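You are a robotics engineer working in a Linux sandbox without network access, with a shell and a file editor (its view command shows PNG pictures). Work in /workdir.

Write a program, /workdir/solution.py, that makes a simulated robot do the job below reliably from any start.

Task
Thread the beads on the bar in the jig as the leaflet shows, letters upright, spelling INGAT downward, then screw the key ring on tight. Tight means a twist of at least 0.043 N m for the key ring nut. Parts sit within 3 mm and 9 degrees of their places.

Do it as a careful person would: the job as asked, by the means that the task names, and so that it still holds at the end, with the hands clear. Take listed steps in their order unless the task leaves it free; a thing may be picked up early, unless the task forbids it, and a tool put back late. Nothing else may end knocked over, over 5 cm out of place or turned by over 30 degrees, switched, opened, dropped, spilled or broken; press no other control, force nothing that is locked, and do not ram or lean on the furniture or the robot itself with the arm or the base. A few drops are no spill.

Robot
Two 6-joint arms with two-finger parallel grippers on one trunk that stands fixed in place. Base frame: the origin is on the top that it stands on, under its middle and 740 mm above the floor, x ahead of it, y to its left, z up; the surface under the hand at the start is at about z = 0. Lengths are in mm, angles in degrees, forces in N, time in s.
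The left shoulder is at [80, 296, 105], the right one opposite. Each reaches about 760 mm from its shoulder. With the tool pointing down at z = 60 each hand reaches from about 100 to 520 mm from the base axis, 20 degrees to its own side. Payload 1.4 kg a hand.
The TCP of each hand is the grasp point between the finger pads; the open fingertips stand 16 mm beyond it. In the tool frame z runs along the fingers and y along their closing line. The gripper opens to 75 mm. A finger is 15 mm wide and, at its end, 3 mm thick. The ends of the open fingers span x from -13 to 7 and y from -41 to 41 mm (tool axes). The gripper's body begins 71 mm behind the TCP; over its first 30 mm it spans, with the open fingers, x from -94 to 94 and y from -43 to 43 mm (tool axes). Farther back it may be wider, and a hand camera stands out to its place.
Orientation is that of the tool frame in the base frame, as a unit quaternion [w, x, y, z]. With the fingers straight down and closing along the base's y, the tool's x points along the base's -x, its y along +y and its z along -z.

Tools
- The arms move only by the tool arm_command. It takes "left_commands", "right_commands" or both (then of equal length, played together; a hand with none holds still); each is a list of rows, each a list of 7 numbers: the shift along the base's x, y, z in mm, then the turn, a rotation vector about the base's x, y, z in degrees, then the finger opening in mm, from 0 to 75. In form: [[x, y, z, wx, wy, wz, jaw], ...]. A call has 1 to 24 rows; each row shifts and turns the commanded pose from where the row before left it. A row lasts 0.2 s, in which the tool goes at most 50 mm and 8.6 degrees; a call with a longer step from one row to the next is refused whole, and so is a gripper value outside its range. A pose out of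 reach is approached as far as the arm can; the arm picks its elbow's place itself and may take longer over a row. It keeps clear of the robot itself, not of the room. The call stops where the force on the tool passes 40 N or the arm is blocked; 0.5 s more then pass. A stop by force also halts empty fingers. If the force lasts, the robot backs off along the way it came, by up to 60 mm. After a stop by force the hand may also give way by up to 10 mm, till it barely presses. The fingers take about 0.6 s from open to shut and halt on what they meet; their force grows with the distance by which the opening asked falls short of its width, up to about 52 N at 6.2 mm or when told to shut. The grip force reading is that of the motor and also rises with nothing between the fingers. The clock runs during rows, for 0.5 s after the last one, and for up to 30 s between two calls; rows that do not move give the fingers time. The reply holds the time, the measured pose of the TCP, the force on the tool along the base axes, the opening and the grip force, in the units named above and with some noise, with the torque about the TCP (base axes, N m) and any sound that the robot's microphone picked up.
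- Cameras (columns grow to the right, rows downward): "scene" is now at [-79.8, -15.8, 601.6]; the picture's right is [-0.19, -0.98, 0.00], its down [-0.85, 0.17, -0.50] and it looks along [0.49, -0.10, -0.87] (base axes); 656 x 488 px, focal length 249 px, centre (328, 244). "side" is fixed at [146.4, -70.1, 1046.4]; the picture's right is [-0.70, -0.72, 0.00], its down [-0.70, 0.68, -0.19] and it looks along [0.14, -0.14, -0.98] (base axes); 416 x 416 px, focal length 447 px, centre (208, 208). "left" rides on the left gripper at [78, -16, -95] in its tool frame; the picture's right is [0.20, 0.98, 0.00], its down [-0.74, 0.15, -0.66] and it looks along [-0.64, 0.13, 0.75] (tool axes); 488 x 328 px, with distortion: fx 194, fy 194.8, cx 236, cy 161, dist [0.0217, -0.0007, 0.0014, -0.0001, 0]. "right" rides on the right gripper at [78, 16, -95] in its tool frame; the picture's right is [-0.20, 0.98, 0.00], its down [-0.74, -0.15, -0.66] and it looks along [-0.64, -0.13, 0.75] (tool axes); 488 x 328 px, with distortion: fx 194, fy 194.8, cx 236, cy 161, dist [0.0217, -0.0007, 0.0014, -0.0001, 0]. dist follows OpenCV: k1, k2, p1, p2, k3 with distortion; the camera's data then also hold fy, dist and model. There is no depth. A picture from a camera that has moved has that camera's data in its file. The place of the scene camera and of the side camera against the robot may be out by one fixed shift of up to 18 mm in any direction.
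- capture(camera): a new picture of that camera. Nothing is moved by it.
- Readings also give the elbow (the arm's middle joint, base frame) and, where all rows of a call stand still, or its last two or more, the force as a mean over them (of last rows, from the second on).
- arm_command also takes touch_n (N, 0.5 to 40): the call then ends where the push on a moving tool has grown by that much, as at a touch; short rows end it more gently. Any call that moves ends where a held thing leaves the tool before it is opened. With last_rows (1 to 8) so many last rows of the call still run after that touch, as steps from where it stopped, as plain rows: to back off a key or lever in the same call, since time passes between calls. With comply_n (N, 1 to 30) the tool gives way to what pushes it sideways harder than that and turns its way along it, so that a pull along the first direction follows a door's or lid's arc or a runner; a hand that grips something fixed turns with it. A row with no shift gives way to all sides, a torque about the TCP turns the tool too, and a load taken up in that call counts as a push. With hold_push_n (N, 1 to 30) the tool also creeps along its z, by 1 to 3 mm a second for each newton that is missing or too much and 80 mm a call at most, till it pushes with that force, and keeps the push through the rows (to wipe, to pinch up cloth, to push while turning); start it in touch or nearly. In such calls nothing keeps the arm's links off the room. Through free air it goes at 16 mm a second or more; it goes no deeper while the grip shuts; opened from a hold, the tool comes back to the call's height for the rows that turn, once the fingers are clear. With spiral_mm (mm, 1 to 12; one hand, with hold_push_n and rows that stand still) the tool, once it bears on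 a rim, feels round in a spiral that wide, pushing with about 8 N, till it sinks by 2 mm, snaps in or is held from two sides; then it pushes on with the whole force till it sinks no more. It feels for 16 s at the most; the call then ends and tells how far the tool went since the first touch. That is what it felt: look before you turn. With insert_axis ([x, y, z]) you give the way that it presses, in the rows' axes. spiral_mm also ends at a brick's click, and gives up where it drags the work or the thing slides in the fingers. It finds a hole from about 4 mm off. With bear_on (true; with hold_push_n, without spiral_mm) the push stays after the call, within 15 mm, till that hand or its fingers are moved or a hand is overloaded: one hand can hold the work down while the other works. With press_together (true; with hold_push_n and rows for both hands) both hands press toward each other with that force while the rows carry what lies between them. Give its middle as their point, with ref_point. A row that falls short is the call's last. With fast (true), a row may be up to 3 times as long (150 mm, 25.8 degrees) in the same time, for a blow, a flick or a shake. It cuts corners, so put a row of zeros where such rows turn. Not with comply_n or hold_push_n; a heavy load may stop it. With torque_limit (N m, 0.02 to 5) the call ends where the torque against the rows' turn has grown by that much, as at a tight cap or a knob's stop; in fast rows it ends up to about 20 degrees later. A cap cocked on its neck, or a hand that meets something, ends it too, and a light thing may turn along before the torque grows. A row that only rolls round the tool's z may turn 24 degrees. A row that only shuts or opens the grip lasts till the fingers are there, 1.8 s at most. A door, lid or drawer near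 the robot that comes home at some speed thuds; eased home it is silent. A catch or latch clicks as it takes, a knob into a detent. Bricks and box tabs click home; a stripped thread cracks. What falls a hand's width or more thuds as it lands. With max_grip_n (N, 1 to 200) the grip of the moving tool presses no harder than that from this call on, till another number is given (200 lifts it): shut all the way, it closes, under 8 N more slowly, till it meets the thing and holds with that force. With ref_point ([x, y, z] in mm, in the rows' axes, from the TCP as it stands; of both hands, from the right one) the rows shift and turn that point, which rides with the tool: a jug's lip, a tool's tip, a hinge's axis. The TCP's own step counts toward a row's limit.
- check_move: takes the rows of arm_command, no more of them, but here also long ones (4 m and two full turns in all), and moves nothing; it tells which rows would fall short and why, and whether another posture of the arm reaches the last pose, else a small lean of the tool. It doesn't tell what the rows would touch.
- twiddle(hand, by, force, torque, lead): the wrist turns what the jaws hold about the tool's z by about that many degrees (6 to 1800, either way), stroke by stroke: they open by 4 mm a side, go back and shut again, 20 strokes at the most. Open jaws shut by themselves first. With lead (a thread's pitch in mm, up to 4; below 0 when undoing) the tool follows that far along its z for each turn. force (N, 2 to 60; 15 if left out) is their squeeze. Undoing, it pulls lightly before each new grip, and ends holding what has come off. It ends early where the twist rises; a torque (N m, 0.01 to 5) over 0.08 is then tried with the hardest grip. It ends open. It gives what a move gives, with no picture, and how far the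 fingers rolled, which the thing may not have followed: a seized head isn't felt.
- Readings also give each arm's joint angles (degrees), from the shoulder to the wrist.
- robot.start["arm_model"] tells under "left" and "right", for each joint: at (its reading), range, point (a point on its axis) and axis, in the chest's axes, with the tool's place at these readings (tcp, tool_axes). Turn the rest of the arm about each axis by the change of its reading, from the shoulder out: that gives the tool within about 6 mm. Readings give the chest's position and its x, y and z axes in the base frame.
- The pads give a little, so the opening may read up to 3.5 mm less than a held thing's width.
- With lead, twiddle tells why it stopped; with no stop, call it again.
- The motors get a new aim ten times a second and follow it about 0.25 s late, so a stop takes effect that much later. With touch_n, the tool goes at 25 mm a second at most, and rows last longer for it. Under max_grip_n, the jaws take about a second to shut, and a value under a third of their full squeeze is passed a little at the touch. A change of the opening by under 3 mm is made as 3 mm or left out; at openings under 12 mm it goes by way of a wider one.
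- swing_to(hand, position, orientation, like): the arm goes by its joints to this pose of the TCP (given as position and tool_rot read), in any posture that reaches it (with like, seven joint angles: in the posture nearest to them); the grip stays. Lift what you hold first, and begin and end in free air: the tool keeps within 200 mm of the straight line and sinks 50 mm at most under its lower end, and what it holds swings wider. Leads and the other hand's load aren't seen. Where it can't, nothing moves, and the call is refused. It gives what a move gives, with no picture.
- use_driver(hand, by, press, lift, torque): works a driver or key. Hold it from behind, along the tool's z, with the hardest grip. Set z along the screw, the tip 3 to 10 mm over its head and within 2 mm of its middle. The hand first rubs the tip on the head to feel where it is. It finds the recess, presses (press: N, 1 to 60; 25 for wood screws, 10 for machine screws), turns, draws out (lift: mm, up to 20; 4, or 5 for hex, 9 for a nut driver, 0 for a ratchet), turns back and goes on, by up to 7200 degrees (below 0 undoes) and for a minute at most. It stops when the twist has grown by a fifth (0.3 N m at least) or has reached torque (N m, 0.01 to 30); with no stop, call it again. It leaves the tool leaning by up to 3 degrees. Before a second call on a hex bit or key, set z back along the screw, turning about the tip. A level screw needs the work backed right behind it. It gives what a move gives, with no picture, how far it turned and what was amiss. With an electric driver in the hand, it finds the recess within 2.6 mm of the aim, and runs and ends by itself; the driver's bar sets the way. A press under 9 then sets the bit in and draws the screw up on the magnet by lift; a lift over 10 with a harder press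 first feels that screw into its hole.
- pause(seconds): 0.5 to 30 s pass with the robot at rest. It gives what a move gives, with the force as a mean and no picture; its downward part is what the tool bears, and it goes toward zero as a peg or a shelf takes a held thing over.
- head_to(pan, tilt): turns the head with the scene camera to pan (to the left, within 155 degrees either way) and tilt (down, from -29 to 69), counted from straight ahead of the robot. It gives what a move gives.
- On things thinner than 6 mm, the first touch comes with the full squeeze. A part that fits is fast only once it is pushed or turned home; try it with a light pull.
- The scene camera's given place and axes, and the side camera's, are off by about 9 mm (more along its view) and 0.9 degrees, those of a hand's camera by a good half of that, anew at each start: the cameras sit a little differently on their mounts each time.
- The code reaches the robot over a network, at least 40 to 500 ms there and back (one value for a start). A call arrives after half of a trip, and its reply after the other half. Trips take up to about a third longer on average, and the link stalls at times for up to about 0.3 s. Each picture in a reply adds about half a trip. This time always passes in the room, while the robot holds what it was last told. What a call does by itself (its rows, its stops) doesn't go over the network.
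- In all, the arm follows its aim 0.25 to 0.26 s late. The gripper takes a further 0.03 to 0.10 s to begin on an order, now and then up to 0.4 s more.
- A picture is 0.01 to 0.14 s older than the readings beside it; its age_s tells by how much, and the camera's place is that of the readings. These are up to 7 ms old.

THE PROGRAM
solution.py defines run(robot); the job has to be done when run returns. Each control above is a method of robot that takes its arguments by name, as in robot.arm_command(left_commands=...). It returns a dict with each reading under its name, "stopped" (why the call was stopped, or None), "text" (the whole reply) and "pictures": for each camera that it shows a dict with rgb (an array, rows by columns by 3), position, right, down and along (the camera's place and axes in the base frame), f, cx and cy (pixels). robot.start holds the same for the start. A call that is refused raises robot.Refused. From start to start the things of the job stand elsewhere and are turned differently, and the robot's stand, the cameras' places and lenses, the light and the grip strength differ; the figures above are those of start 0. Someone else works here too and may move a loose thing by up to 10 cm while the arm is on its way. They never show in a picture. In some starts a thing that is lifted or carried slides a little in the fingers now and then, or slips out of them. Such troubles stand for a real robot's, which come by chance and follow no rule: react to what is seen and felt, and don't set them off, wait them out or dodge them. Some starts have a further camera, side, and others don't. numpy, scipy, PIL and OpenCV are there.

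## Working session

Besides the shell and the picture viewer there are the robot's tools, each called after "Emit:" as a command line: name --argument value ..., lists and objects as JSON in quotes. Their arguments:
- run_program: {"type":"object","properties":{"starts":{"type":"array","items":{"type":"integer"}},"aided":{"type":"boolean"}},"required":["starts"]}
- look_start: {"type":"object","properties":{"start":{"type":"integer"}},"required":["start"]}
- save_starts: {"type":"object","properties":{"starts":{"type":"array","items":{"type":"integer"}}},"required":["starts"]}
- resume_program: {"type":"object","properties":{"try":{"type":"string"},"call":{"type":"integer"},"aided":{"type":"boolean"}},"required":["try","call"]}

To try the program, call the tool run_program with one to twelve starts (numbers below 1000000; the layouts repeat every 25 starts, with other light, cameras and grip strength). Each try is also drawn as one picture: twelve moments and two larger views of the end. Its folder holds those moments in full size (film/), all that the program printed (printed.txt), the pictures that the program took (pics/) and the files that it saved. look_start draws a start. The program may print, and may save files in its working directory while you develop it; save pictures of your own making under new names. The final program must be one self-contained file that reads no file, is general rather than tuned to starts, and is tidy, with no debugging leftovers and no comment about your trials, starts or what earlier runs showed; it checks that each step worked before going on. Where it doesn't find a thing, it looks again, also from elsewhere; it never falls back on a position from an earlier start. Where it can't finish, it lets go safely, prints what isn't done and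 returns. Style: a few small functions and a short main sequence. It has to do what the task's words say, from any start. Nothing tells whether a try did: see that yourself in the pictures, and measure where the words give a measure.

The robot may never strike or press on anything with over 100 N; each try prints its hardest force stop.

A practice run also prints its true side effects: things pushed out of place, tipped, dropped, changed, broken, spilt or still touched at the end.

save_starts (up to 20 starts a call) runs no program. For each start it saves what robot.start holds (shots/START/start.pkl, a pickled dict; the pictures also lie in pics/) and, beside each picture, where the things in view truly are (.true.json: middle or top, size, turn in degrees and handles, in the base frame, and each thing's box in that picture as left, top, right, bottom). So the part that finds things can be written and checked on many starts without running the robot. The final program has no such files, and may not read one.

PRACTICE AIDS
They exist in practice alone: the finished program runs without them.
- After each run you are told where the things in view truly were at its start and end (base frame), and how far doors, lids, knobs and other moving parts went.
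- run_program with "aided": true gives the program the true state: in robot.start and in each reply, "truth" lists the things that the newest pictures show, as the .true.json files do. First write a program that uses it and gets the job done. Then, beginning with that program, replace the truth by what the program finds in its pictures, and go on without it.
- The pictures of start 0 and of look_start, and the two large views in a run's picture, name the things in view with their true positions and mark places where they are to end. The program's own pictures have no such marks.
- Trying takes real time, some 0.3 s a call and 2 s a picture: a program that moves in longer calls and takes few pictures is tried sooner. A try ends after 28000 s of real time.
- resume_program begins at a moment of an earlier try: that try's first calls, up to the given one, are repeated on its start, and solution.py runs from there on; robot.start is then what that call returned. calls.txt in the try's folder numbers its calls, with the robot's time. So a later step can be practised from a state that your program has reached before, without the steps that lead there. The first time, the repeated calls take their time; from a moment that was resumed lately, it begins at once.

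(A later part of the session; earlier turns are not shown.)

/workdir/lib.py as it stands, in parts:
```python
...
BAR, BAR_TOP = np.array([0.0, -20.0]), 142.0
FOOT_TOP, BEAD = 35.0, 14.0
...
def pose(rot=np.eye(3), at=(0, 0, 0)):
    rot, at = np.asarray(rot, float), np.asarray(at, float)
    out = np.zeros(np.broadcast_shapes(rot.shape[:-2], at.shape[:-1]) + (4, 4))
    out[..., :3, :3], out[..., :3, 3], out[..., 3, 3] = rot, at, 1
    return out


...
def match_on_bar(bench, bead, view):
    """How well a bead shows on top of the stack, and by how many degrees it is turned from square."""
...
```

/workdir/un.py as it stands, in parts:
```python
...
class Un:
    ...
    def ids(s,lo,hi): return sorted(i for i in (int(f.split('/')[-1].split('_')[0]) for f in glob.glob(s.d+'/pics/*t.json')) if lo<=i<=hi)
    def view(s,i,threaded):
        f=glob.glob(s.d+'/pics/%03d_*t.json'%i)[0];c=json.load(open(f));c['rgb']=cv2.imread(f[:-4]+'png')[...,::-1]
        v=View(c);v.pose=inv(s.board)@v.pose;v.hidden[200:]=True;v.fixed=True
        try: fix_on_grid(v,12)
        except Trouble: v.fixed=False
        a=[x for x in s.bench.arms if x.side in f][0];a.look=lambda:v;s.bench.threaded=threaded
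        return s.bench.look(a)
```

View /workdir/tmp/m.png

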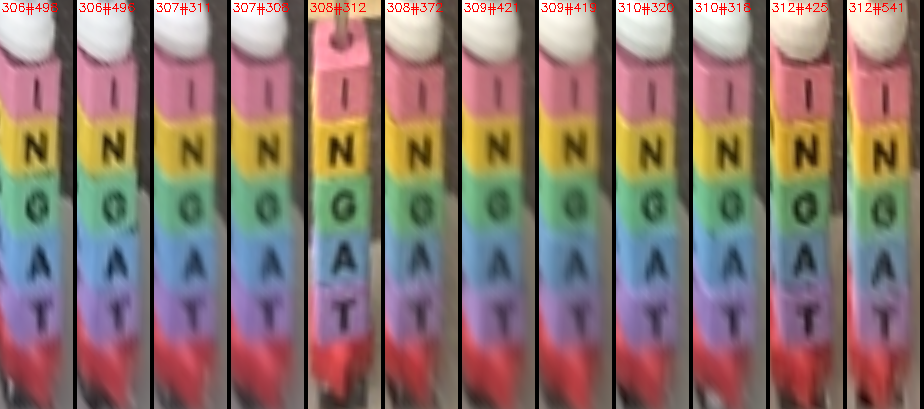

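```bash
cd /workdir && sed -n 1,140p runs/052_start309/calls.txt | cut -c1-170; cat un.py u1.py
```

```text
1 5.1 s arm_command
2 8.7 s arm_command
3 13.4 s arm_command
4 13.7 s capture
5 17.8 s arm_command
6 18.0 s capture
7 21.6 s arm_command
8 22.0 s capture
9 26.8 s arm_command
10 27.0 s capture
11 30.7 s arm_command
12 31.0 s capture
13 34.5 s arm_command
14 34.7 s capture
15 39.5 s arm_command
16 39.7 s capture
17 42.9 s arm_command
18 43.1 s capture
19 47.1 s arm_command
20 47.3 s capture
21 47.8 s capture
22 62.8 s arm_command
23 63.0 s capture
24 68.9 s arm_command
25 69.2 s capture
26 73.9 s arm_command
27 74.2 s capture
28 77.8 s arm_command
29 78.1 s capture
30 81.7 s arm_command
31 83.8 s arm_command
32 84.1 s capture
33 87.0 s arm_command
34 92.6 s arm_command
35 94.4 s arm_command
36 94.6 s capture
37 96.7 s arm_command
38 96.9 s capture
39 99.0 s arm_command
40 100.9 s arm_command
41 102.7 s arm_command
42 104.0 s arm_command
43 106.5 s arm_command
44 112.3 s arm_command
45 115.0 s arm_command
46 115.2 s capture
47 121.3 s arm_command
48 125.8 s arm_command
49 128.8 s arm_command
50 129.0 s capture
51 131.3 s arm_command
52 133.1 s arm_command
53 136.2 s arm_command
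54 138.4 s arm_command
55 139.7 s arm_command
56 141.8 s arm_command
57 142.1 s capture
58 144.5 s arm_command
59 146.2 s arm_command
60 149.1 s arm_command
61 151.4 s arm_command
62 152.8 s arm_command
63 154.9 s arm_command
64 155.2 s capture
65 157.6 s arm_command
66 159.3 s arm_command
67 161.1 s arm_command
68 164.2 s arm_command
69 166.8 s arm_command
70 168.1 s arm_command
71 170.3 s arm_command
72 170.6 s capture
73 172.8 s arm_command
74 174.6 s arm_command
75 177.7 s arm_command
76 179.7 s arm_command
77 181.1 s arm_command
78 183.2 s arm_command
79 183.4 s capture
80 185.9 s arm_command
81 187.6 s arm_command
82 190.7 s arm_command
83 193.1 s arm_command
84 194.4 s arm_command
85 196.3 s arm_command
86 196.6 s capture
87 198.7 s arm_command
88 200.5 s arm_command
89 203.7 s arm_command
90 205.9 s arm_command
91 207.3 s arm_command
92 209.4 s arm_command
93 209.7 s capture
94 211.9 s arm_command
95 213.7 s arm_command
96 215.5 s arm_command
97 217.2 s arm_command
98 219.0 s arm_command
99 220.7 s arm_command
100 223.9 s arm_command
101 226.1 s arm_command
102 227.4 s arm_command
103 228.6 s arm_command
104 230.7 s arm_command
105 233.7 s arm_command
106 239.3 s arm_command
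107 242.1 s arm_command
108 242.3 s capture
109 247.6 s arm_command
110 247.8 s capture
111 252.6 s arm_command
112 252.9 s capture
113 257.5 s arm_command
114 257.7 s capture
115 261.9 s arm_command
116 263.7 s arm_command
117 265.7 s arm_command
118 265.9 s capture
119 268.8 s arm_command
120 274.2 s arm_command
121 274.5 s capture
122 276.6 s arm_command
123 276.8 s capture
124 278.9 s arm_command
125 280.7 s arm_command
126 282.4 s arm_command
127 284.1 s arm_command
128 285.9 s arm_command
129 287.6 s arm_command
130 288.9 s arm_command
131 291.5 s arm_command
132 297.2 s arm_command
133 299.4 s arm_command
134 299.6 s capture
135 305.6 s arm_command
136 308.2 s arm_command
137 308.4 s capture
138 314.7 s arm_command
139 315.0 s capture
140 319.6 s arm_command
# views of unaided runs
exec(open('/workdir/lib.py').read())
import glob,json,pickle,sys
np.set_printoptions(precision=2,suppress=True,linewidth=200)
class Fake: pass
class Un:
    def __init__(s,run,board):
        s.d=sorted(glob.glob(f'runs/*{run}'))[-1];s.board=pose(spin(Z,board[2]),(board[0],board[1],0))
        r=Fake();r.start=pickle.load(open('shots/%d/start.pkl'%(int(run.split('start')[-1])%25),'rb'));s.bench=Bench(r)
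    def ids(s,lo,hi): return sorted(i for i in (int(f.split('/')[-1].split('_')[0]) for f in glob.glob(s.d+'/pics/*t.json')) if lo<=i<=hi)
    def view(s,i,threaded):
        f=glob.glob(s.d+'/pics/%03d_*t.json'%i)[0];c=json.load(open(f));c['rgb']=cv2.imread(f[:-4]+'png')[...,::-1]
        v=View(c);v.pose=inv(s.board)@v.pose;v.hidden[200:]=True;v.fixed=True
        try: fix_on_grid(v,12)
        except Trouble: v.fixed=False
        a=[x for x in s.bench.arms if x.side in f][0];a.look=lambda:v;s.bench.threaded=threaded
        return s.bench.look(a)
# u1.py RUN lo hi step [colour]: crops around a colour blob in hand pictures of an unaided run
import sys,glob,json
from lib import *
d=sorted(glob.glob(f'runs/*{sys.argv[1]}'))[-1];lo,hi,st=map(int,sys.argv[2:5])
T={int(l.split()[0]):l.split()[1] for l in open(d+'/calls.txt')}
fs=sorted(glob.glob(d+'/pics/*t.png'),key=lambda f:int(f.split('/')[-1].split('_')[0]))
fs=[f for f in fs if lo<=int(f.split('/')[-1].split('_')[0])<=hi][::st]
print(len(fs),[f.split('/')[-1][:-4] for f in fs])
ims=[]
for f in fs[:48]:
    im=cv2.imread(f)[40:240,120:360].copy();n=f.split('/')[-1][:-4]
    cv2.putText(im,n,(2,12),0,0.45,(0,255,255));ims.append(im)
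while len(ims)%6: ims.append(ims[0]*0)
cv2.imwrite('tmp/m.png',np.vstack([np.hstack(ims[i:i+6]) for i in range(0,len(ims),6)]))
```

```bash
cd /workdir && export OMP_NUM_THREADS=1 && cat > u12.py <<'E'
from un import *
u=Un('052_start309',(368,-191,-45))
print([b.name for b in u.bench.beads])
for i in u.ids(44,110):
    v=u.view(i,[])
    b=[b for b in u.bench.beads if b.shape=='flower'][0]
    try: print(i,v.fixed,v.pose[:3,3],match_on_bar(u.bench,b,v))
    except Exception as e: print(i,e)
E
python3 u12.py; python3 u1.py 052_start309 44 110 1
```

```text
8 ['049_right', '051_right', '062_right', '068_right', '076_right', '085_right', '095_right', '103_right']Traceback (most recent call last):
  File "/workdir/u12.py", line 3, in <module>
    print([b.name for b in u.bench.beads])
                           ^^^^^^^^^^^^^
AttributeError: 'Bench' object has no attribute 'beads'
```

```bash
cd /workdir && export OMP_NUM_THREADS=1 && cat src/60_bench.py src/90_main.py; grep -n "class Part" -A40 src/50_parts.py
```

```text
# ---------------------------------------------------------------- the bench and ways across it

def see_board(robot):
    """The board's pose in the base frame, and a scene view in the board's frame."""
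    reply = robot.start
    for pan in (0, -30, 30, 0):
        scene = View(reply["pictures"]["scene"])
        board, score = find_board(scene)
        if score > 175:
            scene.pose = inv(board) @ scene.pose
            return board, scene
        robot.head_to(pan=pan, tilt=55)
        reply = robot.capture(camera="scene")
    raise Trouble("the bead board is not to be found")


class Bench:
    """What stands where, and how the arms keep clear of it."""

    def __init__(self, robot):
        board, scene = see_board(robot)
        self.leaflet = find_leaflet(scene)
        self.arms = sorted((Arm(robot, side, board) for side in ("left", "right")),
                           key=lambda arm: norm(arm.stand[:2, 3] - BAR))
        self.parts, self.threaded = [Part(*one) for one in CHARM + SPARES], 0
        self.dice, self.failed_grasps = np.random.default_rng(0), []

    def other(self, arm):
        return self.arms[arm is self.arms[0]]

    def next_place(self):
        """Where the middle of the next bead comes to rest on the bar."""
        return np.array([*BAR, FOOT_TOP + BEAD * (self.threaded + 0.5)])

    def leaflet_gap(self, points):
        x, y, z = np.moveaxis(apply(inv(self.leaflet), points), -1, 0)
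        lean = np.arctan2(LEAFLET_DEPTH, LEAFLET_HEIGHT)
        return np.maximum.reduce([z * np.sin(lean) - y * np.cos(lean), abs(x) - LEAFLET_HALF - 5,
                                  z - LEAFLET_HEIGHT, y - LEAFLET_BACK + 0.2 * z]) - 4

    def gaps(self, points, arm, but=None):
        """The distances from points to all that an arm must not touch, but for one part."""
        other, from_base = self.other(arm), apply(inv(arm.base()), points)
        gaps = [self.leaflet_gap(points), WALL - points[..., 1], pole_gap(points, CUSHION, 11, 18),
                pole_gap(from_base, 0, 55, 25), pole_gap(from_base, 0, 38, 700),
                box_gap(from_base, other.foot[:3, 3], ARM_FOOT), pole_gap(from_base, other.foot[:2, 3], 60, 130),
                pole_gap(points, BAR, 10, FOOT_TOP + BEAD * min(self.threaded, 7))]
        if but != "bar":
            gaps.append(pole_gap(points, BAR, 3, BAR_TOP))
        balls = [part.balls() for part in self.parts if part is not but and part.pose is not None]
        centres, radii = other.balls(other.q, other.jaw)
        centres, radii = (np.concatenate(both) for both in zip((centres, radii + 30), *balls))
        apart = cdist(points.reshape(-1, 3), centres) - radii
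        return np.minimum.reduce(gaps + [apart.min(1).reshape(points.shape[:-1])])

    def clearance(self, arm, q, jaw, but=None):
        """The room around an arm at joint angles; at a part, its fingertips may go low."""
        centres, radii = arm.balls(q, jaw)
        below = ground_gap(centres) - radii
        tips = below[..., :8]
        below[..., :8] = np.maximum(4 * tips - 1, 0.8 * tips + 2.2) if but else tips - 15
        return np.minimum(np.minimum(self.gaps(centres, arm, but) - radii, below).min(-1), 4 * arm.own_gap(q, jaw))

    def route(self, start, goal, is_free):
        """A way between joint angles. Trees grow from both ends, through ever wider detours, till they meet."""
        def link(tree, q):
            for way in (tree[0], min(tree, key=lambda way: norm(way[-1] - q))):
                if is_free(way[-1], q):
                    tree.append(way + [q])
                    return way

        widths, trees = np.linspace(0.1, 1.6, 500)[:, None] ** 0.7, ([[start]], [[goal]])
        detours = [0, -20, 0, -10, 0, 0] + self.dice.normal(size=(500, 6)) * [12, 18, 22, 20, 15, 25]
        vias = start + self.dice.uniform(-0.1, 1.1, widths.shape) * (goal - start) + widths * detours
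        for q in [goal, *vias[leeway(vias) > 2]]:
            there, back = (is_free(q, q) and link(tree, q) for tree in trees)
            if there and back:
                return there[1:] + [q] + back[::-1]

    def travel(self, arm, goal):
        """Moves an arm to joint angles. Toward the ends of the way, it may have as little room as there."""
        def is_free(one, other, count=6):
            q = np.linspace(one, other, count)
            room = (ends_room + 0.15 * cdist(tool_of(q)[:, :3, 3], tool_of(ends)[:, :3, 3])).min(1)
            return (all(self.clearance(arm, q, jaw) >= np.minimum(room, arm.margin()))
                    and (count > abs(other - one).max() * 1.5 or is_free(one, other, 3 * count)))

        if leeway(goal) < -3:
            raise Trouble("out of the %s arm's reach" % arm.side)
        jaw, ends = max(arm.jaw, arm.opening), np.array([arm.q, goal])
        ends_room = self.clearance(arm, ends, jaw) - 2
        route = self.route(*ends, is_free)
        if not route:
            raise Trouble("no free way for the %s arm" % arm.side)
        if not arm.send(np.repeat(route, 2, 0)[:-1], step=15 if arm.load else 30):
            raise Trouble("the %s arm was stopped: %s" % (arm.side, arm.stopped))

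    def ease(self, arm, tools, jaw, but=None):
        """How comfortably an arm takes poses of its tool; below zero where it cannot."""
        q = arm.joints(tools)
        ease = np.minimum(leeway(q), 8)
        some = ease > 0
        if some.any():
            ease[some] = np.minimum(ease[some], self.clearance(arm, q[some], jaw, but) - 1)
        return ease

    def viewpoint(self, arm, spot, far, aside, slant):
        """Joint angles from which an arm's camera sees a spot from above, at least so far off.

        If it can, the hand turns aside from the arm's direction and pitches by the given angles.
        """
        heading, pitch, side, farther = self.dice.uniform([-120, -45, -20, 1], [120, 50, 20, 2.2], (4000, 4)).T
        rots = spin(Z, arm.heading(spot) + heading) @ spin(Y, -pitch) @ spin(X, side) @ DOWN
        cameras = arm.camera(pose(rots))
        sights = cameras[:, :3, :3] @ [0, -0.3, 0.95]
        q = arm.joints(pose(rots, spot - cameras[:, :3, 3] - sights * far * farther[:, None]))
        lines = spot - sights[:, None] * span(30, 140, 10)[:, None]
        blocked = np.minimum(self.gaps(lines, arm), ground_gap(lines)).min(1) < 9
        cost = 100 * farther + np.maximum(pitch - slant, 3 * (slant - pitch)) + 80 * blocked
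        cost += 0.1 * abs(q - arm.q).sum(1) if aside is None else abs(heading - aside)
        for best in sorted(np.flatnonzero(leeway(q) > 3), key=cost.take):
            if all(self.clearance(arm, q[best], jaw) > arm.margin() for jaw in (0, arm.jaw)):
                return q[best]
        raise Trouble("the %s arm cannot look there" % arm.side)

    def clutter(self, arm):
        """The corners of convex bodies that hide the board or the table from an arm's camera."""
        yield block([9, 9], FOOT_TOP + BEAD * min(self.threaded, 6)) + [*BAR, 0]
        yield block([3, 3], BAR_TOP + 2) + [*BAR, 0]
        yield block([10, 10], 18) + [*CUSHION, 0]
        yield apply(arm.base(), block([35, 35], 500))
        yield apply(self.leaflet, [[x, share * LEAFLET_DEPTH - 3, share * LEAFLET_HEIGHT]
                                   for x in (-LEAFLET_HALF - 5, LEAFLET_HALF + 5) for share in (0, 1)])
        for one in self.arms:
            yield apply(arm.base() @ one.foot, block(ARM_FOOT[:2] + 8, 15))
            yield apply(arm.base() @ one.foot, block([40, 40], 130))

    def look(self, arm):
        """A picture by an arm's camera, with its colours, and with where bare board and table show."""
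        view = arm.look()
        view.clutter = np.any([view.hidden] + [view.covered(thing) for thing in self.clutter(arm)], 0)
        view.jig = view.covered(block(JIG_HALF + 1, JIG_TOP + 1) + [*BAR, 0])
        view.board = view.covered(block(BOARD_HALF - 1, BOARD_TOP)[1::2]) & ~view.clutter & ~view.jig
        view.table = ~view.covered(block(BOARD_HALF + 1, BOARD_TOP)) & ~view.clutter & ~view.jig
        red, green, blue = np.moveaxis(cv2.GaussianBlur(np.log(view.rgb + 5), (0, 0), 0.6), -1, 0)
        tint = red - green + 1j * (blue - green)
        if view.fixed:
            arm.balance = np.median(tint[view.board].real) + 1j * np.median(tint[view.board].imag)
        view.tint = (tint - arm.balance).astype(np.complex64)
        ratios = [view.tint / one + 1e-6 for one in TINTS.values()]
        unlike = [abs(np.angle(ratio)) + 0.3 * abs(np.log(abs(ratio))) for ratio in ratios]
        view.colours = np.uint8(np.argmin(unlike, 0))
        return view

    def look_at(self, arm, spot, far, aside=None, slant=0):
        self.travel(arm, self.viewpoint(arm, np.asarray(spot, float), far, aside, slant))
        return self.look(arm)


# ---------------------------------------------------------------- the job

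def mount(bench, part):
    """Gets a bead on the bar, or the key ring on its tip and tight."""
    for _ in range(5):
        bring_to_bar(bench, part)
        if (screw_on if part.shape == "nut" else seat)(bench, bench.arms[0], part):
            bench.threaded += 1
            return
    raise Trouble("the %s does not stay on the bar" % part.name)


def run(robot):
    try:
        bench = Bench(robot)
    except Trouble as trouble:
        print("Nothing is done: %s." % trouble)
        return
    try:
        for arm in bench.arms:
            leave_leaflet(bench, arm)
        get_ready(bench, bench.arms[0])
        for part in bench.parts[:len(CHARM)]:
            mount(bench, part)
        print("The beads are on the bar and the key ring is tight.")
    except Exception as trouble:
        missing = ", ".join(part.name for part in bench.parts[bench.threaded:len(CHARM)])
        print("Not done (%s). Still to be put on: %s." % (trouble, missing))
    for arm in bench.arms:
        if arm.load:
            free_hand(bench, arm)
        fold(bench, arm)
59:class Part:
60-    """A bead or the nut. Its frame lies in the middle of its body, with z up along its hole."""
61-
62-    def __init__(self, colour, shape, letter=""):
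63-        self.colour, self.shape = colour, shape
64-        self.name = "key ring" if shape == "nut" else colour + " bead"
65-        self.points, self.normals = skin(shape)
66-        self.hull = np.vstack([self.points[::3], RING]) if shape == "nut" else self.points[::3]
67-        tilts, rolls = np.transpose(LIES[shape])
68-        self.lies = spin(X, tilts) @ spin(Z, rolls)
69-        self.faces = [(frame, glyph("")) for frame in pose(spin(Y, [90, -90]))]
70-        self.faces += [(frame, glyph(letter)) for frame in pose(spin(Z, [0, 90, 180, 270])) if letter]
71-        self.dark, self.pattern = ink(self.faces, self.points, self.normals)
72-        self.width = 17.0 if shape in ("flower", "round") else 14.0
73-        self.reversible = shape != "nut" and letter in "HINOSXZ"
74-        self.period = {"cube": 90, "flower": 60, "round": 15, "nut": 180}[shape]
75-        ends = spin(X, [0, 180][:1 + self.reversible])
76-        self.alike = pose(spin(Z, np.arange(0, 360, self.period))[:, None] @ ends).reshape(-1, 4, 4)
77-        self.pose, self.sightings, self.perch = None, [], 0
78-
79-    def balls(self):
80-        balls = np.array([[0, 0, 0, 10.0], [0, 0, RING_HEIGHT, 12]])[:1 + (self.shape == "nut")]
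81-        return apply(self.pose, balls[:, :3]), balls[:, 3]
82-
83-    def flips(self, poses):
84-        """The quarter turns from each pose to an upright one."""
85-        up = abs(poses[..., 2, 2]) if self.reversible else poses[..., 2, 2]
86-        return 1 * (up < (0.9 if self.shape == "round" else 0.7)) + (up < -0.7)
87-
88-    def resting(self, poses):
89-        """The poses that the part falls into when let go, and by how many degrees it tips."""
90-        ups = poses[..., 2, :3]
91-        faces = np.sign(ups) * np.eye(3)[abs(ups).argmax(-1)]
92-        if self.shape != "cube":
93-            roll = (abs(ups[..., 1:2]) / 2 if self.shape == "nut" else 1) * X + Y
94-            faces = np.where(abs(ups[..., 2:]) > 0.75, ups * Z, np.clip(ups, -roll, roll) + 1e-9)
95-        faces = (poses[..., :3, :3] @ faces[..., None])[..., 0]
96-        faces /= norm(faces, axis=-1, keepdims=True)
97-        angles = np.degrees(np.arccos(np.clip(faces[..., 2], -1, 1)))
98-        axes = np.cross(faces, Z)
99-        tips = turn(axes * (angles / (norm(axes, axis=-1) + 1e-9))[..., None])
```

View /workdir/tmp/m.png

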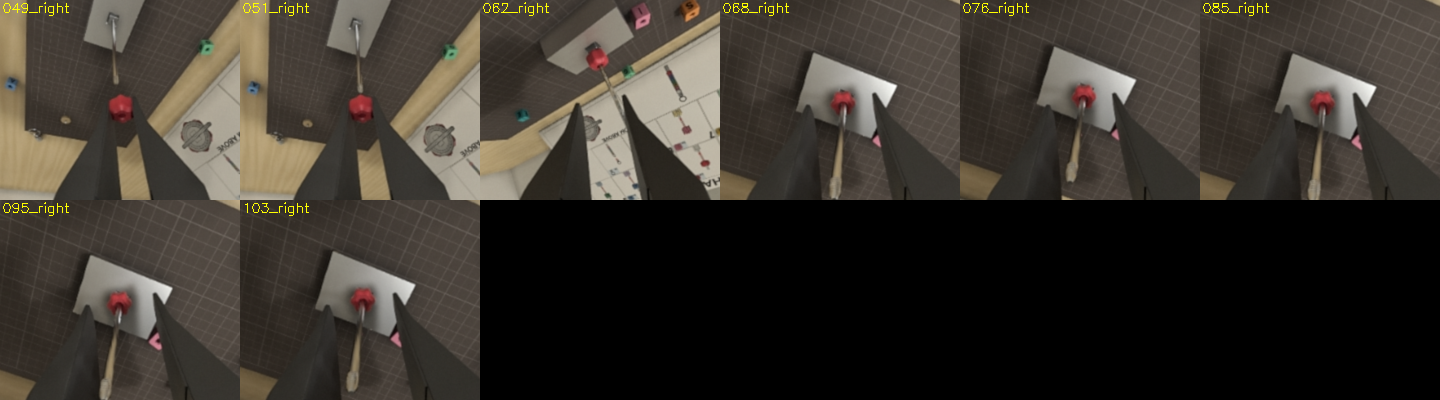

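```bash
cd /workdir && export OMP_NUM_THREADS=1 && ls -d runs/*309* && ls runs/052_start309/pics | grep png | sort -n | head -60 | tr '\n' ' '; cat > u12.py <<'E'
from un import *
u=Un('052_start309',(368,-191,-45))
for i in u.ids(60,135):
    v=u.view(i,0)
    b=[b for b in u.bench.parts if b.shape=='flower'][0]
    try: print(i,v.fixed,v.pose[:3,3],match_on_bar(u.bench,b,v))
    except Exception as e: print(i,e)
E
python3 u12.py
```

```text
runs/052_start309
000_left.png 000_right.png 000_scene.png 000_side.png 006_right.png 008_right.png 011_right.png 014_right.png 016_right.png 019_right.png 021_right.png 024_right.png 027_right.png 028_right.png 031_right.png 034_right.png 036_right.png 039_right.png 043_right.png 049_right.png 051_right.png 062_right.png 068_right.png 076_right.png 085_right.png 095_right.png 103_right.png 111_right.png 119_right.png 137_right.png 139_right.png 141_right.png 144_right.png 148_right.png 152_right.png 154_right.png 166_right.png 170_right.png 172_right.png 174_right.png 177_right.png 180_right.png 185_right.png 187_right.png 196_right.png 198_right.png 201_right.png 204_right.png 206_right.png 209_right.png 217_right.png 220_right.png 223_right.png 225_right.png 227_right.png 231_right.png 236_right.png 238_right.png 247_right.png 250_right.png 62 True [ -40.04 -176.29  129.22] (np.float64(1.6400394521614874), np.float64(3.3687486791712105))
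68 True [ 10.81 -60.52 185.76] (np.float64(0.8985691500985455), np.float64(-8.944292624486188))
76 True [  8.64 -60.08 189.82] (np.float64(1.2484185646011485), np.float64(-10.677611438776232))
85 True [ 11.18 -60.95 184.74] (np.float64(1.153011936546103), np.float64(-12.334523226794744))
95 True [  8.89 -63.51 186.91] (np.float64(1.1400295378223921), np.float64(-4.61726107100286))
103 True [  9.89 -60.59 187.66] (np.float64(1.2328872985731518), np.float64(-9.186393302421905))
111 True [  9.91 -59.34 185.27] (np.float64(1.2521410030227955), np.float64(-6.623320011611278))
119 True [ 10.31 -61.93 187.05] (np.float64(1.1651320771514369), np.float64(-8.349339647141958))
```

```bash
cd /workdir && export OMP_NUM_THREADS=1 && cat > u13.py <<'E'
from un import *
run=sys.argv[1];bd=tuple(map(float,sys.argv[2].split(',')));lo,hi=map(int,sys.argv[3:5])
u=Un(run,bd);ims=[]
b=[b for b in u.bench.parts if b.shape=='flower'][0]
for i in u.ids(lo,hi):
    v=u.view(i,0);s,a=match_on_bar(u.bench,b,v)
    g=np.linspace(-20,20,240);X_,Y_=np.meshgrid(g,-g);P=np.stack([X_+BAR[0],Y_+BAR[1],0*X_+FOOT_TOP+10],-1)
    px=v.project(P.reshape(-1,3)).reshape(240,240,-1).astype(np.float32)
    im=cv2.remap(np.uint8(np.clip(v.rgb,0,255))[...,::-1].copy(),px[...,0],px[...,1],cv2.INTER_CUBIC)
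    cv2.putText(im,'%d %.1f %.2f'%(i,a,s),(2,12),0,0.45,(0,255,255));ims.append(im)
while len(ims)%4: ims.append(ims[0]*0)
cv2.imwrite('tmp/m.png',np.vstack([np.hstack(ims[i:i+4]) for i in range(0,len(ims),4)]))
E
grep -n "def " src/20_view.py; python3 u13.py 052_start309 368,-191,-45 60 135
```

```text
6:    def __init__(self, picture):
20:    def pixels(self, points):
24:    def rays(self, pixels):
29:    def on_level(self, pixels, height):
33:    def hide(self, corners):
36:    def covered(self, corners):
48:    def sample(self, image, points):
57:def board_match(view, frames):
61:    def grey(points):
72:def find_board(view):
97:def find_leaflet(view):
107:    def match(tries):
121:def grid_points(view):
143:    def __init__(self, view):
160:    def step(self, camera, weight, scale, lines=None):
172:    def grow(self, seed):
191:    def solve(self, doubt):
206:def fix_on_grid(view, doubt):
224:def find_fingertips(brightest):Traceback (most recent call last):
  File "/workdir/u13.py", line 8, in <module>
    px=v.project(P.reshape(-1,3)).reshape(240,240,-1).astype(np.float32)
       ^^^^^^^^^
AttributeError: 'View' object has no attribute 'project'
```

```bash
cd /workdir && export OMP_NUM_THREADS=1 && sed -i 's/v.project(/v.pixels(/' u13.py && python3 u13.py 052_start309 368,-191,-45 60 135
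```

```text
(no output)
```

View /workdir/tmp/m.png

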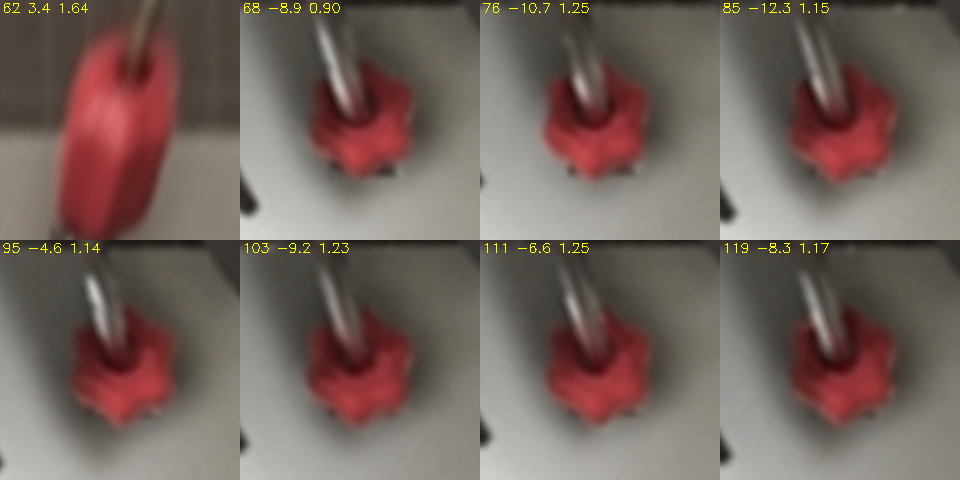

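```bash
cd /workdir && export OMP_NUM_THREADS=1 && cat u11.py; for r in 049_start5 050_start225 050_start226 050_start230 050_start237; do echo $r; python3 u11.py $r; done 2>&1 | cut -c1-200
```

```text
from an import *
import glob
for d in sorted(glob.glob(f'runs/{sys.argv[1]}*')):
    R=Run(d[5:]);n=len(R.log)-1;print(d[5:]);o={}
    for c in R.calls:
        i,_,fn,i0,before,after,r,exc,cpu=c
        if fn=='match_on_bar':
            k=after[1]['name'].split()[0];m=60 if k=='red' else 90;t=R.true(i,k)
            if k=='white': continue
            w=R.looks[i][3][:3,3]-t['at']
            o.setdefault(k,[]).append(f"[{i}{'' if R.looks[i][6] else 'u'} a{np.degrees(np.arccos(w[2]/norm(w))):.0f} s{r[0]:.1f} e{r[1]:.0f}/t{(t['yaw']+m/2)%m-m/2:.0f}]")
        if fn=='square_up':
            k=after[2]['name'].split()[0];s=after[1]['side']
            F=max(norm(R.log[j][2][s+'_ft_force']) for j in range(i0+1,i+1) if s+'_ft_force' in R.log[j][2])
            o[k].append(f"F{F:.0f} {exc or ''}")
    for k,v in o.items():
        m=60 if k=='red' else 90;print('  ',k[:3],*v,'end %.0f'%((R.true(n,k)['yaw']+m/2)%m-m/2))
049_start5
Traceback (most recent call last):
  File "/workdir/u11.py", line 4, in <module>
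    R=Run(d[5:]);n=len(R.log)-1;print(d[5:]);o={}
  File "/workdir/an.py", line 8, in __init__
    super().__init__(run);s.name=run;s.T=[];T={}
    ~~~~~~~~~~~~~~~~^^^^^
  File "/workdir/tools.py", line 24, in __init__
    s.dir=f'/workdir/runs/{run}'; s.log,s.notes=pickle.load(open(s.dir+'/log.pkl','rb')); s.start=s.log[0][2]; s.i=0
                                                            ~~~~^^^^^^^^^^^^^^^^^^^^^^^
FileNotFoundError: [Errno 2] No such file or directory: '/workdir/runs/049_start5/log.pkl'
050_start225
050_start225
   red [49 a62 s1.4 e-20/t-26] [53 a14 s1.2 e-26/t-26] [60 a16 s1.3 e-12/t-15] [67 a15 s1.2 e-4/t-5] F3  end -8
   pur [99 a30 s2.0 e-13/t-15] [103 a7 s1.5 e-15/t-15] [111 a8 s1.4 e3/t-1] F1  end -4
   blu [145 a36 s2.4 e15/t12] [149 a8 s1.5 e9/t12] [158 a8 s1.5 e-5/t-2] [165 a7 s1.6 e1/t1] F1  end -2
   gre [222 a29 s2.4 e7/t4] [225 a31 s2.2 e5/t4] [232 a31 s2.4 e5/t1] [238 a32 s2.3 e5/t0] [244 a32 s2.1 e3/t0] F2  end -3
   yel [281 a31 s2.7 e11/t12] [284 a32 s2.6 e17/t12] [293 a33 s2.8 e1/t1] F1  end -2
   pin [322 a32 s2.1 e19/t18] [325 a35 s2.1 e19/t18] [333 a37 s1.7 e1/t0] F2  end -1
050_start226
050_start226
   red [54 a62 s1.7 e-2/t-3] [59 a16 s1.2 e-2/t-3] F2  end -7
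   pur [92 a66 s2.2 e25/t22] [96 a17 s1.6 e23/t22] [104 a16 s1.5 e-1/t-1] F2  end -5
   blu [136 a38 s2.3 e5/t5] [139 a16 s2.0 e5/t5] [145 a16 s1.8 e-1/t0] F2  end -5
   gre [202 a36 s2.2 e15/t12] [206 a33 s2.0 e15/t12] [213 a33 s1.9 e3/t0] F2  end -5
   yel [248 a31 s2.5 e-7/t-8] [251 a33 s2.0 e-7/t-8] [257 a33 s2.0 e1/t0] F2  end -7
   pin [286 a35 s2.1 e19/t18] [289 a43 s1.7 e21/t18] [296 a43 s1.9 e3/t0] F1  end -5
050_start230
050_start230
   red [52 a60 s1.7 e-24/t-19] [57 a15 s1.6 e-18/t-19] [64 a16 s1.6 e-10/t-8] [71 a16 s1.6 e-12/t-11] [78 a16 s1.7 e-4/t-5] F3  end -11
   pur [114 a69 s2.9 e21/t23] [118 a9 s1.7 e25/t23] [127 a10 s1.6 e-1/t0] F3  end -1
   blu [207 a42 s2.8 e-9/t-9] [211 a10 s1.4 e-5/t-9] [218 a10 s1.7 e5/t0] [225 a9 s1.7 e3/t0] F2  end 0
   gre [263 a46 s2.9 e-11/t-8] [267 a38 s2.8 e-7/t-8] [277 a37 s2.6 e-3/t0] F2  end -1
   yel [313 a33 s3.0 e-21/t-20] [316 a42 s3.0 e-19/t-20] [322 a42 s2.7 e-1/t0] F2  end -4
   pin [353 a37 s2.4 e15/t15] [357 a10 s1.5 e17/t15] [366 a9 s1.5 e1/t0] F2  end -2
050_start237
050_start237
   red [81 a55 s1.5 e-28/t28] [85 a15 s1.3 e26/t28] [92 a15 s1.4 e14/t14] [98 a15 s1.4 e6/t4] [104 a15 s1.3 e0/t0] F3  end -3
   pur [160 a35 s1.9 e1/t-2] end -4
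   blu [188 a35 s2.2 e-1/t-5] end -7
   gre [224 a34 s2.0 e9/t7] [227 a32 s2.1 e5/t7] [234 a32 s2.0 e1/t0] F1  end -1
   yel [268 a35 s2.5 e-5/t-5] [271 a32 s2.3 e-3/t-5] F2  end -3
   pin [303 a38 s2.1 e-5/t-9] [306 a36 s1.6 e-11/t-9] [313 a36 s1.7 e3/t0] F2  end -2
```

```bash
cd /workdir && cat src/00_head.py src/30_arm.py | head -260; sed -n 1,58p src/50_parts.py
```

```text
"""Threads the charm's beads on the bar in the jig and screws the key ring on.

The grid on the bead board gives each hand picture its true pose. From such pictures the
arms are calibrated, and all places are kept in the board's frame (mm; z = 0 on the table,
y toward the leaflet). A pose is a 4 x 4 matrix.
"""
import itertools
from collections import namedtuple
from contextlib import suppress

import cv2
import numpy as np
from numpy.linalg import inv, norm
from scipy.optimize import least_squares
from scipy.spatial.distance import cdist
from scipy.spatial.transform import Rotation

# From the bar's foot up, as on the leaflet: colour, shape and letter.
CHARM = [("red", "flower", ""), ("purple", "cube", "T"), ("blue", "cube", "A"), ("green", "cube", "G"),
         ("yellow", "cube", "N"), ("pink", "cube", "I"), ("white", "round", ""), ("steel", "nut", "")]
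SPARES = [("orange", "cube", "S"), ("teal", "cube", "E")]

X, Y, Z = np.eye(3)
BOARD_HALF, BOARD_TOP = np.array([280.0, 115.0]), 8.0
JIG_HALF, JIG_TOP = np.array([35.0, 25.0]), 30.0
BAR, BAR_TOP = np.array([0.0, -20.0]), 142.0
FOOT_TOP, BEAD = 35.0, 14.0
CUSHION, WALL = np.array([220.0, -45.0]), 385.0
LEAFLET_HALF, LEAFLET_DEPTH, LEAFLET_BACK, LEAFLET_HEIGHT = 210.0, 135.0, 193.0, 265.0


class Trouble(Exception):
    """A step did not work out."""


# ---------------------------------------------------------------- geometry

def pose(rot=np.eye(3), at=(0, 0, 0)):
    rot, at = np.asarray(rot, float), np.asarray(at, float)
    out = np.zeros(np.broadcast_shapes(rot.shape[:-2], at.shape[:-1]) + (4, 4))
    out[..., :3, :3], out[..., :3, 3], out[..., 3, 3] = rot, at, 1
    return out


def turn(vector):
    """The rotation matrices of rotation vectors in degrees."""
    vector = np.asarray(vector, float)
    rots = Rotation.from_rotvec(np.radians(vector.reshape(-1, 3))).as_matrix()
    return rots.reshape(vector.shape + (3,))


def spin(axis, degrees):
    return turn(np.multiply.outer(degrees, axis))


def turn_of(frames):
    """The rotation vectors of poses or rotation matrices, in degrees."""
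    rots = Rotation.from_matrix(frames[..., :3, :3].reshape(-1, 3, 3))
    return rots.as_rotvec(degrees=True).reshape(frames.shape[:-2] + (3,))


def shifted(frames, by):
    return pose(frames[..., :3, :3], frames[..., :3, 3] + by)


def change(old, new):
    """Shift and turn from one pose to another, as in a row of arm_command."""
    return np.concatenate([(new - old)[..., :3, 3], turn_of(new @ inv(old))], -1)


def moved(frames, by):
    """Poses after such a change."""
    return pose(turn(by[..., 3:]) @ frames[..., :3, :3], frames[..., :3, 3] + by[..., :3])


def apply(frames, points):
    at = frames[..., :3, 3] if np.ndim(points) == 1 else frames[..., None, :3, 3]
    return np.asarray(points, float) @ frames[..., :3, :3].swapaxes(-1, -2) + at


def span(low, high, step):
    return np.linspace(low, high, int(np.ceil(abs(high - low) / step)) + 1)


def lattice(*axes):
    return np.stack(np.meshgrid(*axes, indexing="ij"), -1).reshape(-1, len(axes)).astype(float)


def circle(radius, height, count=24):
    return spin(Z, np.arange(count) * 360 / count) @ [radius, 0, height]


def outline(half, step):
    """Points along a level rectangle's sides, and their outward normals."""
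    points, normals = [], []
    for axis, sign in itertools.product((0, 1), (1, -1)):
        normal, along = sign * np.eye(3)[axis], np.eye(3)[1 - axis]
        for s in span(3 - half[1 - axis], half[1 - axis] - 3, step):
            points.append(normal * half[axis] + along * s)
            normals.append(normal)
    return np.array(points), np.array(normals)


def block(half, top):
    """The corners of a box that stands on the table."""
    return lattice([-1, 1], [-1, 1], [0, 1]) * [*half, top]


def box_gap(points, middle, half):
    beyond = abs(points - middle) - half
    return norm(np.maximum(beyond, 0), axis=-1) + np.minimum(beyond.max(-1), 0)


def pole_gap(points, place, radius, top):
    aside, above = norm(points[..., :2] - place, axis=-1) - radius, points[..., 2] - top
    return np.hypot(np.maximum(aside, 0), np.maximum(above, 0)) + np.minimum(np.maximum(aside, above), 0)


def ground(places):
    """The height of the table, the board or the jig under places."""
    x, y = places[..., 0], places[..., 1]
    on_board = np.minimum(BOARD_HALF[0] - abs(x), BOARD_HALF[1] - abs(y))
    on_jig = np.minimum(JIG_HALF[0] - abs(x - BAR[0]), JIG_HALF[1] - abs(y - BAR[1]))
    return np.maximum(BOARD_TOP * np.clip(on_board - 0.5, 0, 1), JIG_TOP * np.clip(on_jig - 1.5, 0, 1))


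def ground_gap(points):
    return np.minimum.reduce([points[..., 2], box_gap(points, 0, [*BOARD_HALF, BOARD_TOP]),
                              box_gap(points, [*BAR, 0], [*JIG_HALF, JIG_TOP]) - 1])


# ---------------------------------------------------------------- arms

ARM_FOOT = np.array([38.0, 102, 68])
FINGERTIPS = np.array([[5.7, -39.05, 16], [5.7, 39.05, 16]])
FINGER = np.array([[-6, 0, 17], [7, 0, 17], [7, 4, 17], [-6, 4, 17],
                   [-60, 0, -62], [14, 0, -62], [14, 34, -62], [-60, 34, -62.0]])
RAIL = lattice([-60, 16], [-75, 75], [-60, -85])
MIRROR = np.array([[1, 1, 1, 1], [1, -1, 1, 1]])
FINGER_BALLS = np.array([[3.5, 1, 12.5, 3.5], [-3, 1, 12.5, 3.5], [2, 2, 2, 6], [-10, 2, 2, 6],
                         [1, 4, -13, 9], [-16, 4, -13, 9], [-1, 7, -33, 13], [-27, 7, -33, 13],
                         [-2, 17, -60, 18], [-30, 17, -58, 21], [-56, 16, -62, 18], [-80, 16, -68, 16]])
HAND_BALLS = np.array([[-24, 25, -82, 23], [-24, -25, -82, 23], [-66, 25, -86, 25], [-66, -25, -86, 25],
                       [-44, 0, -118, 33], [-44, 0, -166, 40], [0, 6, -116, 12], [25, 9, -115, 12],
                       [50, 12, -114, 12], [85, 16, -108, 21], [-4, 0, -78, 20.0]])
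LINK_SHARES = np.vstack([np.linspace(*np.eye(4)[i:i + 2], 6)[1:] for i in (0, 1)] + [[0, 0, 0.5, 0.5]])
USUAL_ERRORS = np.array([[0, 0, 0, 0, 0, 0], [0, 0, 0, 0, 0, 0], [0, 0.6, -0.6, 0.9, -0.6, 0], [0] * 6])
ROW_UNITS = np.repeat([0.1, 0.01], 3)
ERROR_SIZES = np.array([[20, 20, 10, 1, 1, 1], [0.5, 1, 1, 4, 1, 2], [0.5] * 6, [4, 4, 10, 0.5, 0.5, 0.5]])


class Arm:
    """One arm: its calibration, its camera, and moves that make up for the joints' friction."""

    def __init__(self, robot, side, board):
        self.robot, self.side = robot, side
        self.foot = pose(at=(60, 300 if side == "left" else -300, 0))
        self.stand = inv(board) @ self.foot
        self.command = None
        self.read(robot.start)
        self.jaw, self.extra = 75.0, np.zeros((2, 6))
        self.eye = View(robot.start["pictures"][side])
        self.mount = inv(self.foot @ tool_of(self.q)) @ self.eye.pose
        self.errors, self.rest, self.fixes = USUAL_ERRORS, np.zeros(6), []
        self.brightest, self.tips, self.balance = self.eye.grey, None, 0
        self.load, self.held = None, None

    def read(self, reply):
        rot = Rotation.from_quat(np.roll(reply[self.side + "_tool_rot"], -1)).as_matrix()
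        tool = inv(self.foot) @ pose(rot, reply[self.side + "_position"])
        self.q = joints_of(tool)
        self.opening, self.twist = reply[self.side + "_opening"], reply[self.side + "_torque"][2]
        self.stopped = reply.get("stopped") or "out of reach" in reply.get("text", "") and "out of reach"
        if self.stopped or self.command is None:
            self.command = tool

    def model(self, q, errors):
        """The true poses of the tool, and the camera's in the tool's frame."""
        stand, offset, sag, mount = errors
        return (moved(self.stand, stand) @ tool_of(q + offset + sag * loads(q)),
                self.mount @ moved(np.eye(4), mount))

    def tool(self, q=None):
        return moved(self.model(self.q if q is None else q, self.errors)[0], self.rest)

    def camera(self, tools):
        return tools @ self.mount @ moved(np.eye(4), self.errors[3])

    def joints(self, tools):
        stand, offset, sag, _ = self.errors
        q = joints_of(inv(moved(self.stand, stand)) @ moved(tools, -self.rest))
        return q - offset - sag * loads(q - offset)

    def heading(self, places):
        """The direction from the arm's foot to places, in degrees."""
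        way = np.asarray(places)[..., :2] - self.stand[:2, 3]
        return np.degrees(np.arctan2(way[..., 1], way[..., 0]))

    def margin(self):
        """The room to keep around the arm, which is less once it is calibrated."""
        return 18 if len(self.fixes) > 2 else 45

    def calibrate(self):
        """Fits the errors of stand, joints and camera mount to the fixed pictures."""
        q, cameras, weights = map(np.array, zip(*self.fixes[:15], *self.fixes[15:][-45:]))

        def misses(flat):
            tools, mount = self.model(q, flat.reshape(4, 6))
            tips = []
            if self.tips is not None:
                self.eye.pose = mount
                tips = (self.eye.pixels(FINGERTIPS) - self.tips).ravel()
            return np.r_[(weights @ change(tools @ mount, cameras)[..., None]).ravel(),
                         np.repeat(tips, 8), (flat - USUAL_ERRORS.ravel()) / ERROR_SIZES.ravel()]

        self.errors = least_squares(misses, self.errors.ravel(), loss="soft_l1", f_scale=2,
                                    x_scale=ERROR_SIZES.ravel(), ftol=1e-3).x.reshape(4, 6)

    def look(self):
        """A picture by the hand's camera, in its true pose if the grid shows."""
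        view = View(self.robot.capture(camera=self.side)["pictures"][self.side])
        view.pose = self.camera(np.eye(4))
        view.hide(RAIL)
        for sign in (1, -1):
            view.hide((FINGER + Y * self.opening / 2) * [1, sign, 1])
        if self.opening > 74:
            self.brightest = np.maximum(self.brightest, view.grey)
        view.pose = self.camera(self.tool())
        try:
            weight = fix_on_grid(view, max(2.0, 15 / (1 + len(self.fixes))))
        except Trouble:
            view.fixed = False
            return view
        if len(self.fixes) < 15 or abs(self.q - self.fixes[-1][0]).max() > 8:
            self.fixes.append((self.q, view.pose, weight))
            self.calibrate()
        tool, mount = self.model(self.q, self.errors)
        self.rest, view.fixed = change(tool, view.pose @ inv(mount)), True
        return view

    def play(self, aims, step=30.0, **options):
        """Commands the tool through joint angles, by so many mm a row; tells whether it got through."""
        rows, last = [], joints_of(self.command)
        for aim in np.clip(aims, LOW_STOP + 0.5, HIGH_STOP - 0.5):
            rough = np.diff(tool_of(np.linspace(last, aim, 9))[:, :3, 3], axis=0)
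            count = max(norm(rough, axis=1).max() * 8 / step, abs(aim - last).sum() / 8.4)
            for frame in tool_of(np.linspace(last, aim, int(count) + 2)[1:]):
                row = np.round(change(self.command, frame) / ROW_UNITS) * ROW_UNITS
                self.command = moved(self.command, row)
                rows.append(row.tolist() + [self.jaw])
            last = aim
        for first in range(0, len(rows), 24):
            self.read(self.robot.arm_command(**{self.side + "_commands": rows[first:first + 24]}, **options))
            if self.stopped:
                return False
        return True

    def send(self, path, step=30.0, **options):
        """Goes through joint angles. The aims lead by what friction takes, and relax at the end."""
        aims, here, ways = [], self.q, np.zeros(6)
# ---------------------------------------------------------------- parts

HOLD = np.array([1.0, 0, 13])
RING_HEIGHT, RING_RADIUS = 21.5, 10.7
RING = circle(RING_RADIUS, 0) @ spin(X, 90) + RING_HEIGHT * Z
# The ways in which each shape can lie: the tilt of its hole and its roll about that.
LIES = {"cube": [(0, 0), (90, 0), (90, 45)], "flower": [(0, 0), (90, 30)],
        "round": [(0, 0), (80, 0)], "nut": [(0, 0)] + [(90, roll) for roll in (-60, -28, -14, 0, 14, 28, 60, 90)]}
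CUBE_TURNS = pose(turn(np.array([0 * X, X, -X, Y, -Y, 2 * X]) * 90))


def facing(heading, pitch, at=(0, 0, 0)):
    """Poses of the tool that hold a thing at a place; with more pitch the camera is lower."""
    return pose(spin(Z, heading) @ spin(Y, np.negative(pitch)) @ DOWN, at) @ pose(at=-HOLD)


def outside(shape, points):
    """How far points lie outside of a shape."""
    x, y, z = points.T
    radius = np.hypot(x, y)
    side = {"cube": box_gap(points[:, :2], 0, 5.5) - 1.5, "round": np.hypot(radius, z) - 8.5,
            "flower": radius - 7.8 + 0.7 * np.cos(6 * np.arctan2(y, x)), "nut": radius - 6.8}[shape]
    edge = {"cube": 0.8, "round": 0.1, "flower": 2.5, "nut": 0.3}[shape]
    end = np.maximum(z + 1.5 * (shape == "nut"), -z)
    return box_gap(np.c_[np.maximum(side + 7, 0), end], 0, 7 - edge) - edge


def skin(shape):
    """Points on a shape's surface, one to the square millimetre, and their normals."""
    points = lattice(*[span(-9, 9, 1)] * 3)
    points = points[abs(outside(shape, points) + 0.01) < 0.5]
    normals = np.array([outside(shape, points + d) - outside(shape, points - d) for d in np.eye(3) / 10]).T
    normals /= norm(normals, axis=1, keepdims=True) + 1e-9
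    return points - normals * outside(shape, points)[:, None], normals


def glyph(letter):
    """A face's letter, or its hole if it has none: 16 mm wide, ten pixels to the millimetre."""
    image = np.zeros((200, 200), np.float32)
    if letter:
        image += cv2.putText(np.uint8(image), letter, (60, 130), cv2.FONT_HERSHEY_SIMPLEX, 3.1, 255, 14) / 255
    else:
        cv2.circle(image, (100, 100), 24, 1, -1)
    left, top, width, height = cv2.boundingRect(np.uint8(image > 0.5))
    return cv2.getRectSubPix(cv2.GaussianBlur(image, (0, 0), 4), (161, 161), (left + width / 2, top + height / 2))


def ink(faces, points, normals):
    """How dark a bead's surface is from its hole and letters, and how that stands out on each face."""
    dark, pattern = np.zeros((2, len(points)))
    for frame, image in faces:
        _, across, up = (points @ frame[:3, :3]).T
        some = (normals @ frame[:3, 0] > 0.8) & (np.maximum(abs(across), abs(up)) < 5.5)
        dark[some] = image[np.intp(80.5 - 10 * up[some]), np.intp(80.5 + 10 * across[some])]
        pattern[some] = dark[some] - dark[some].mean()
    return dark, pattern
```

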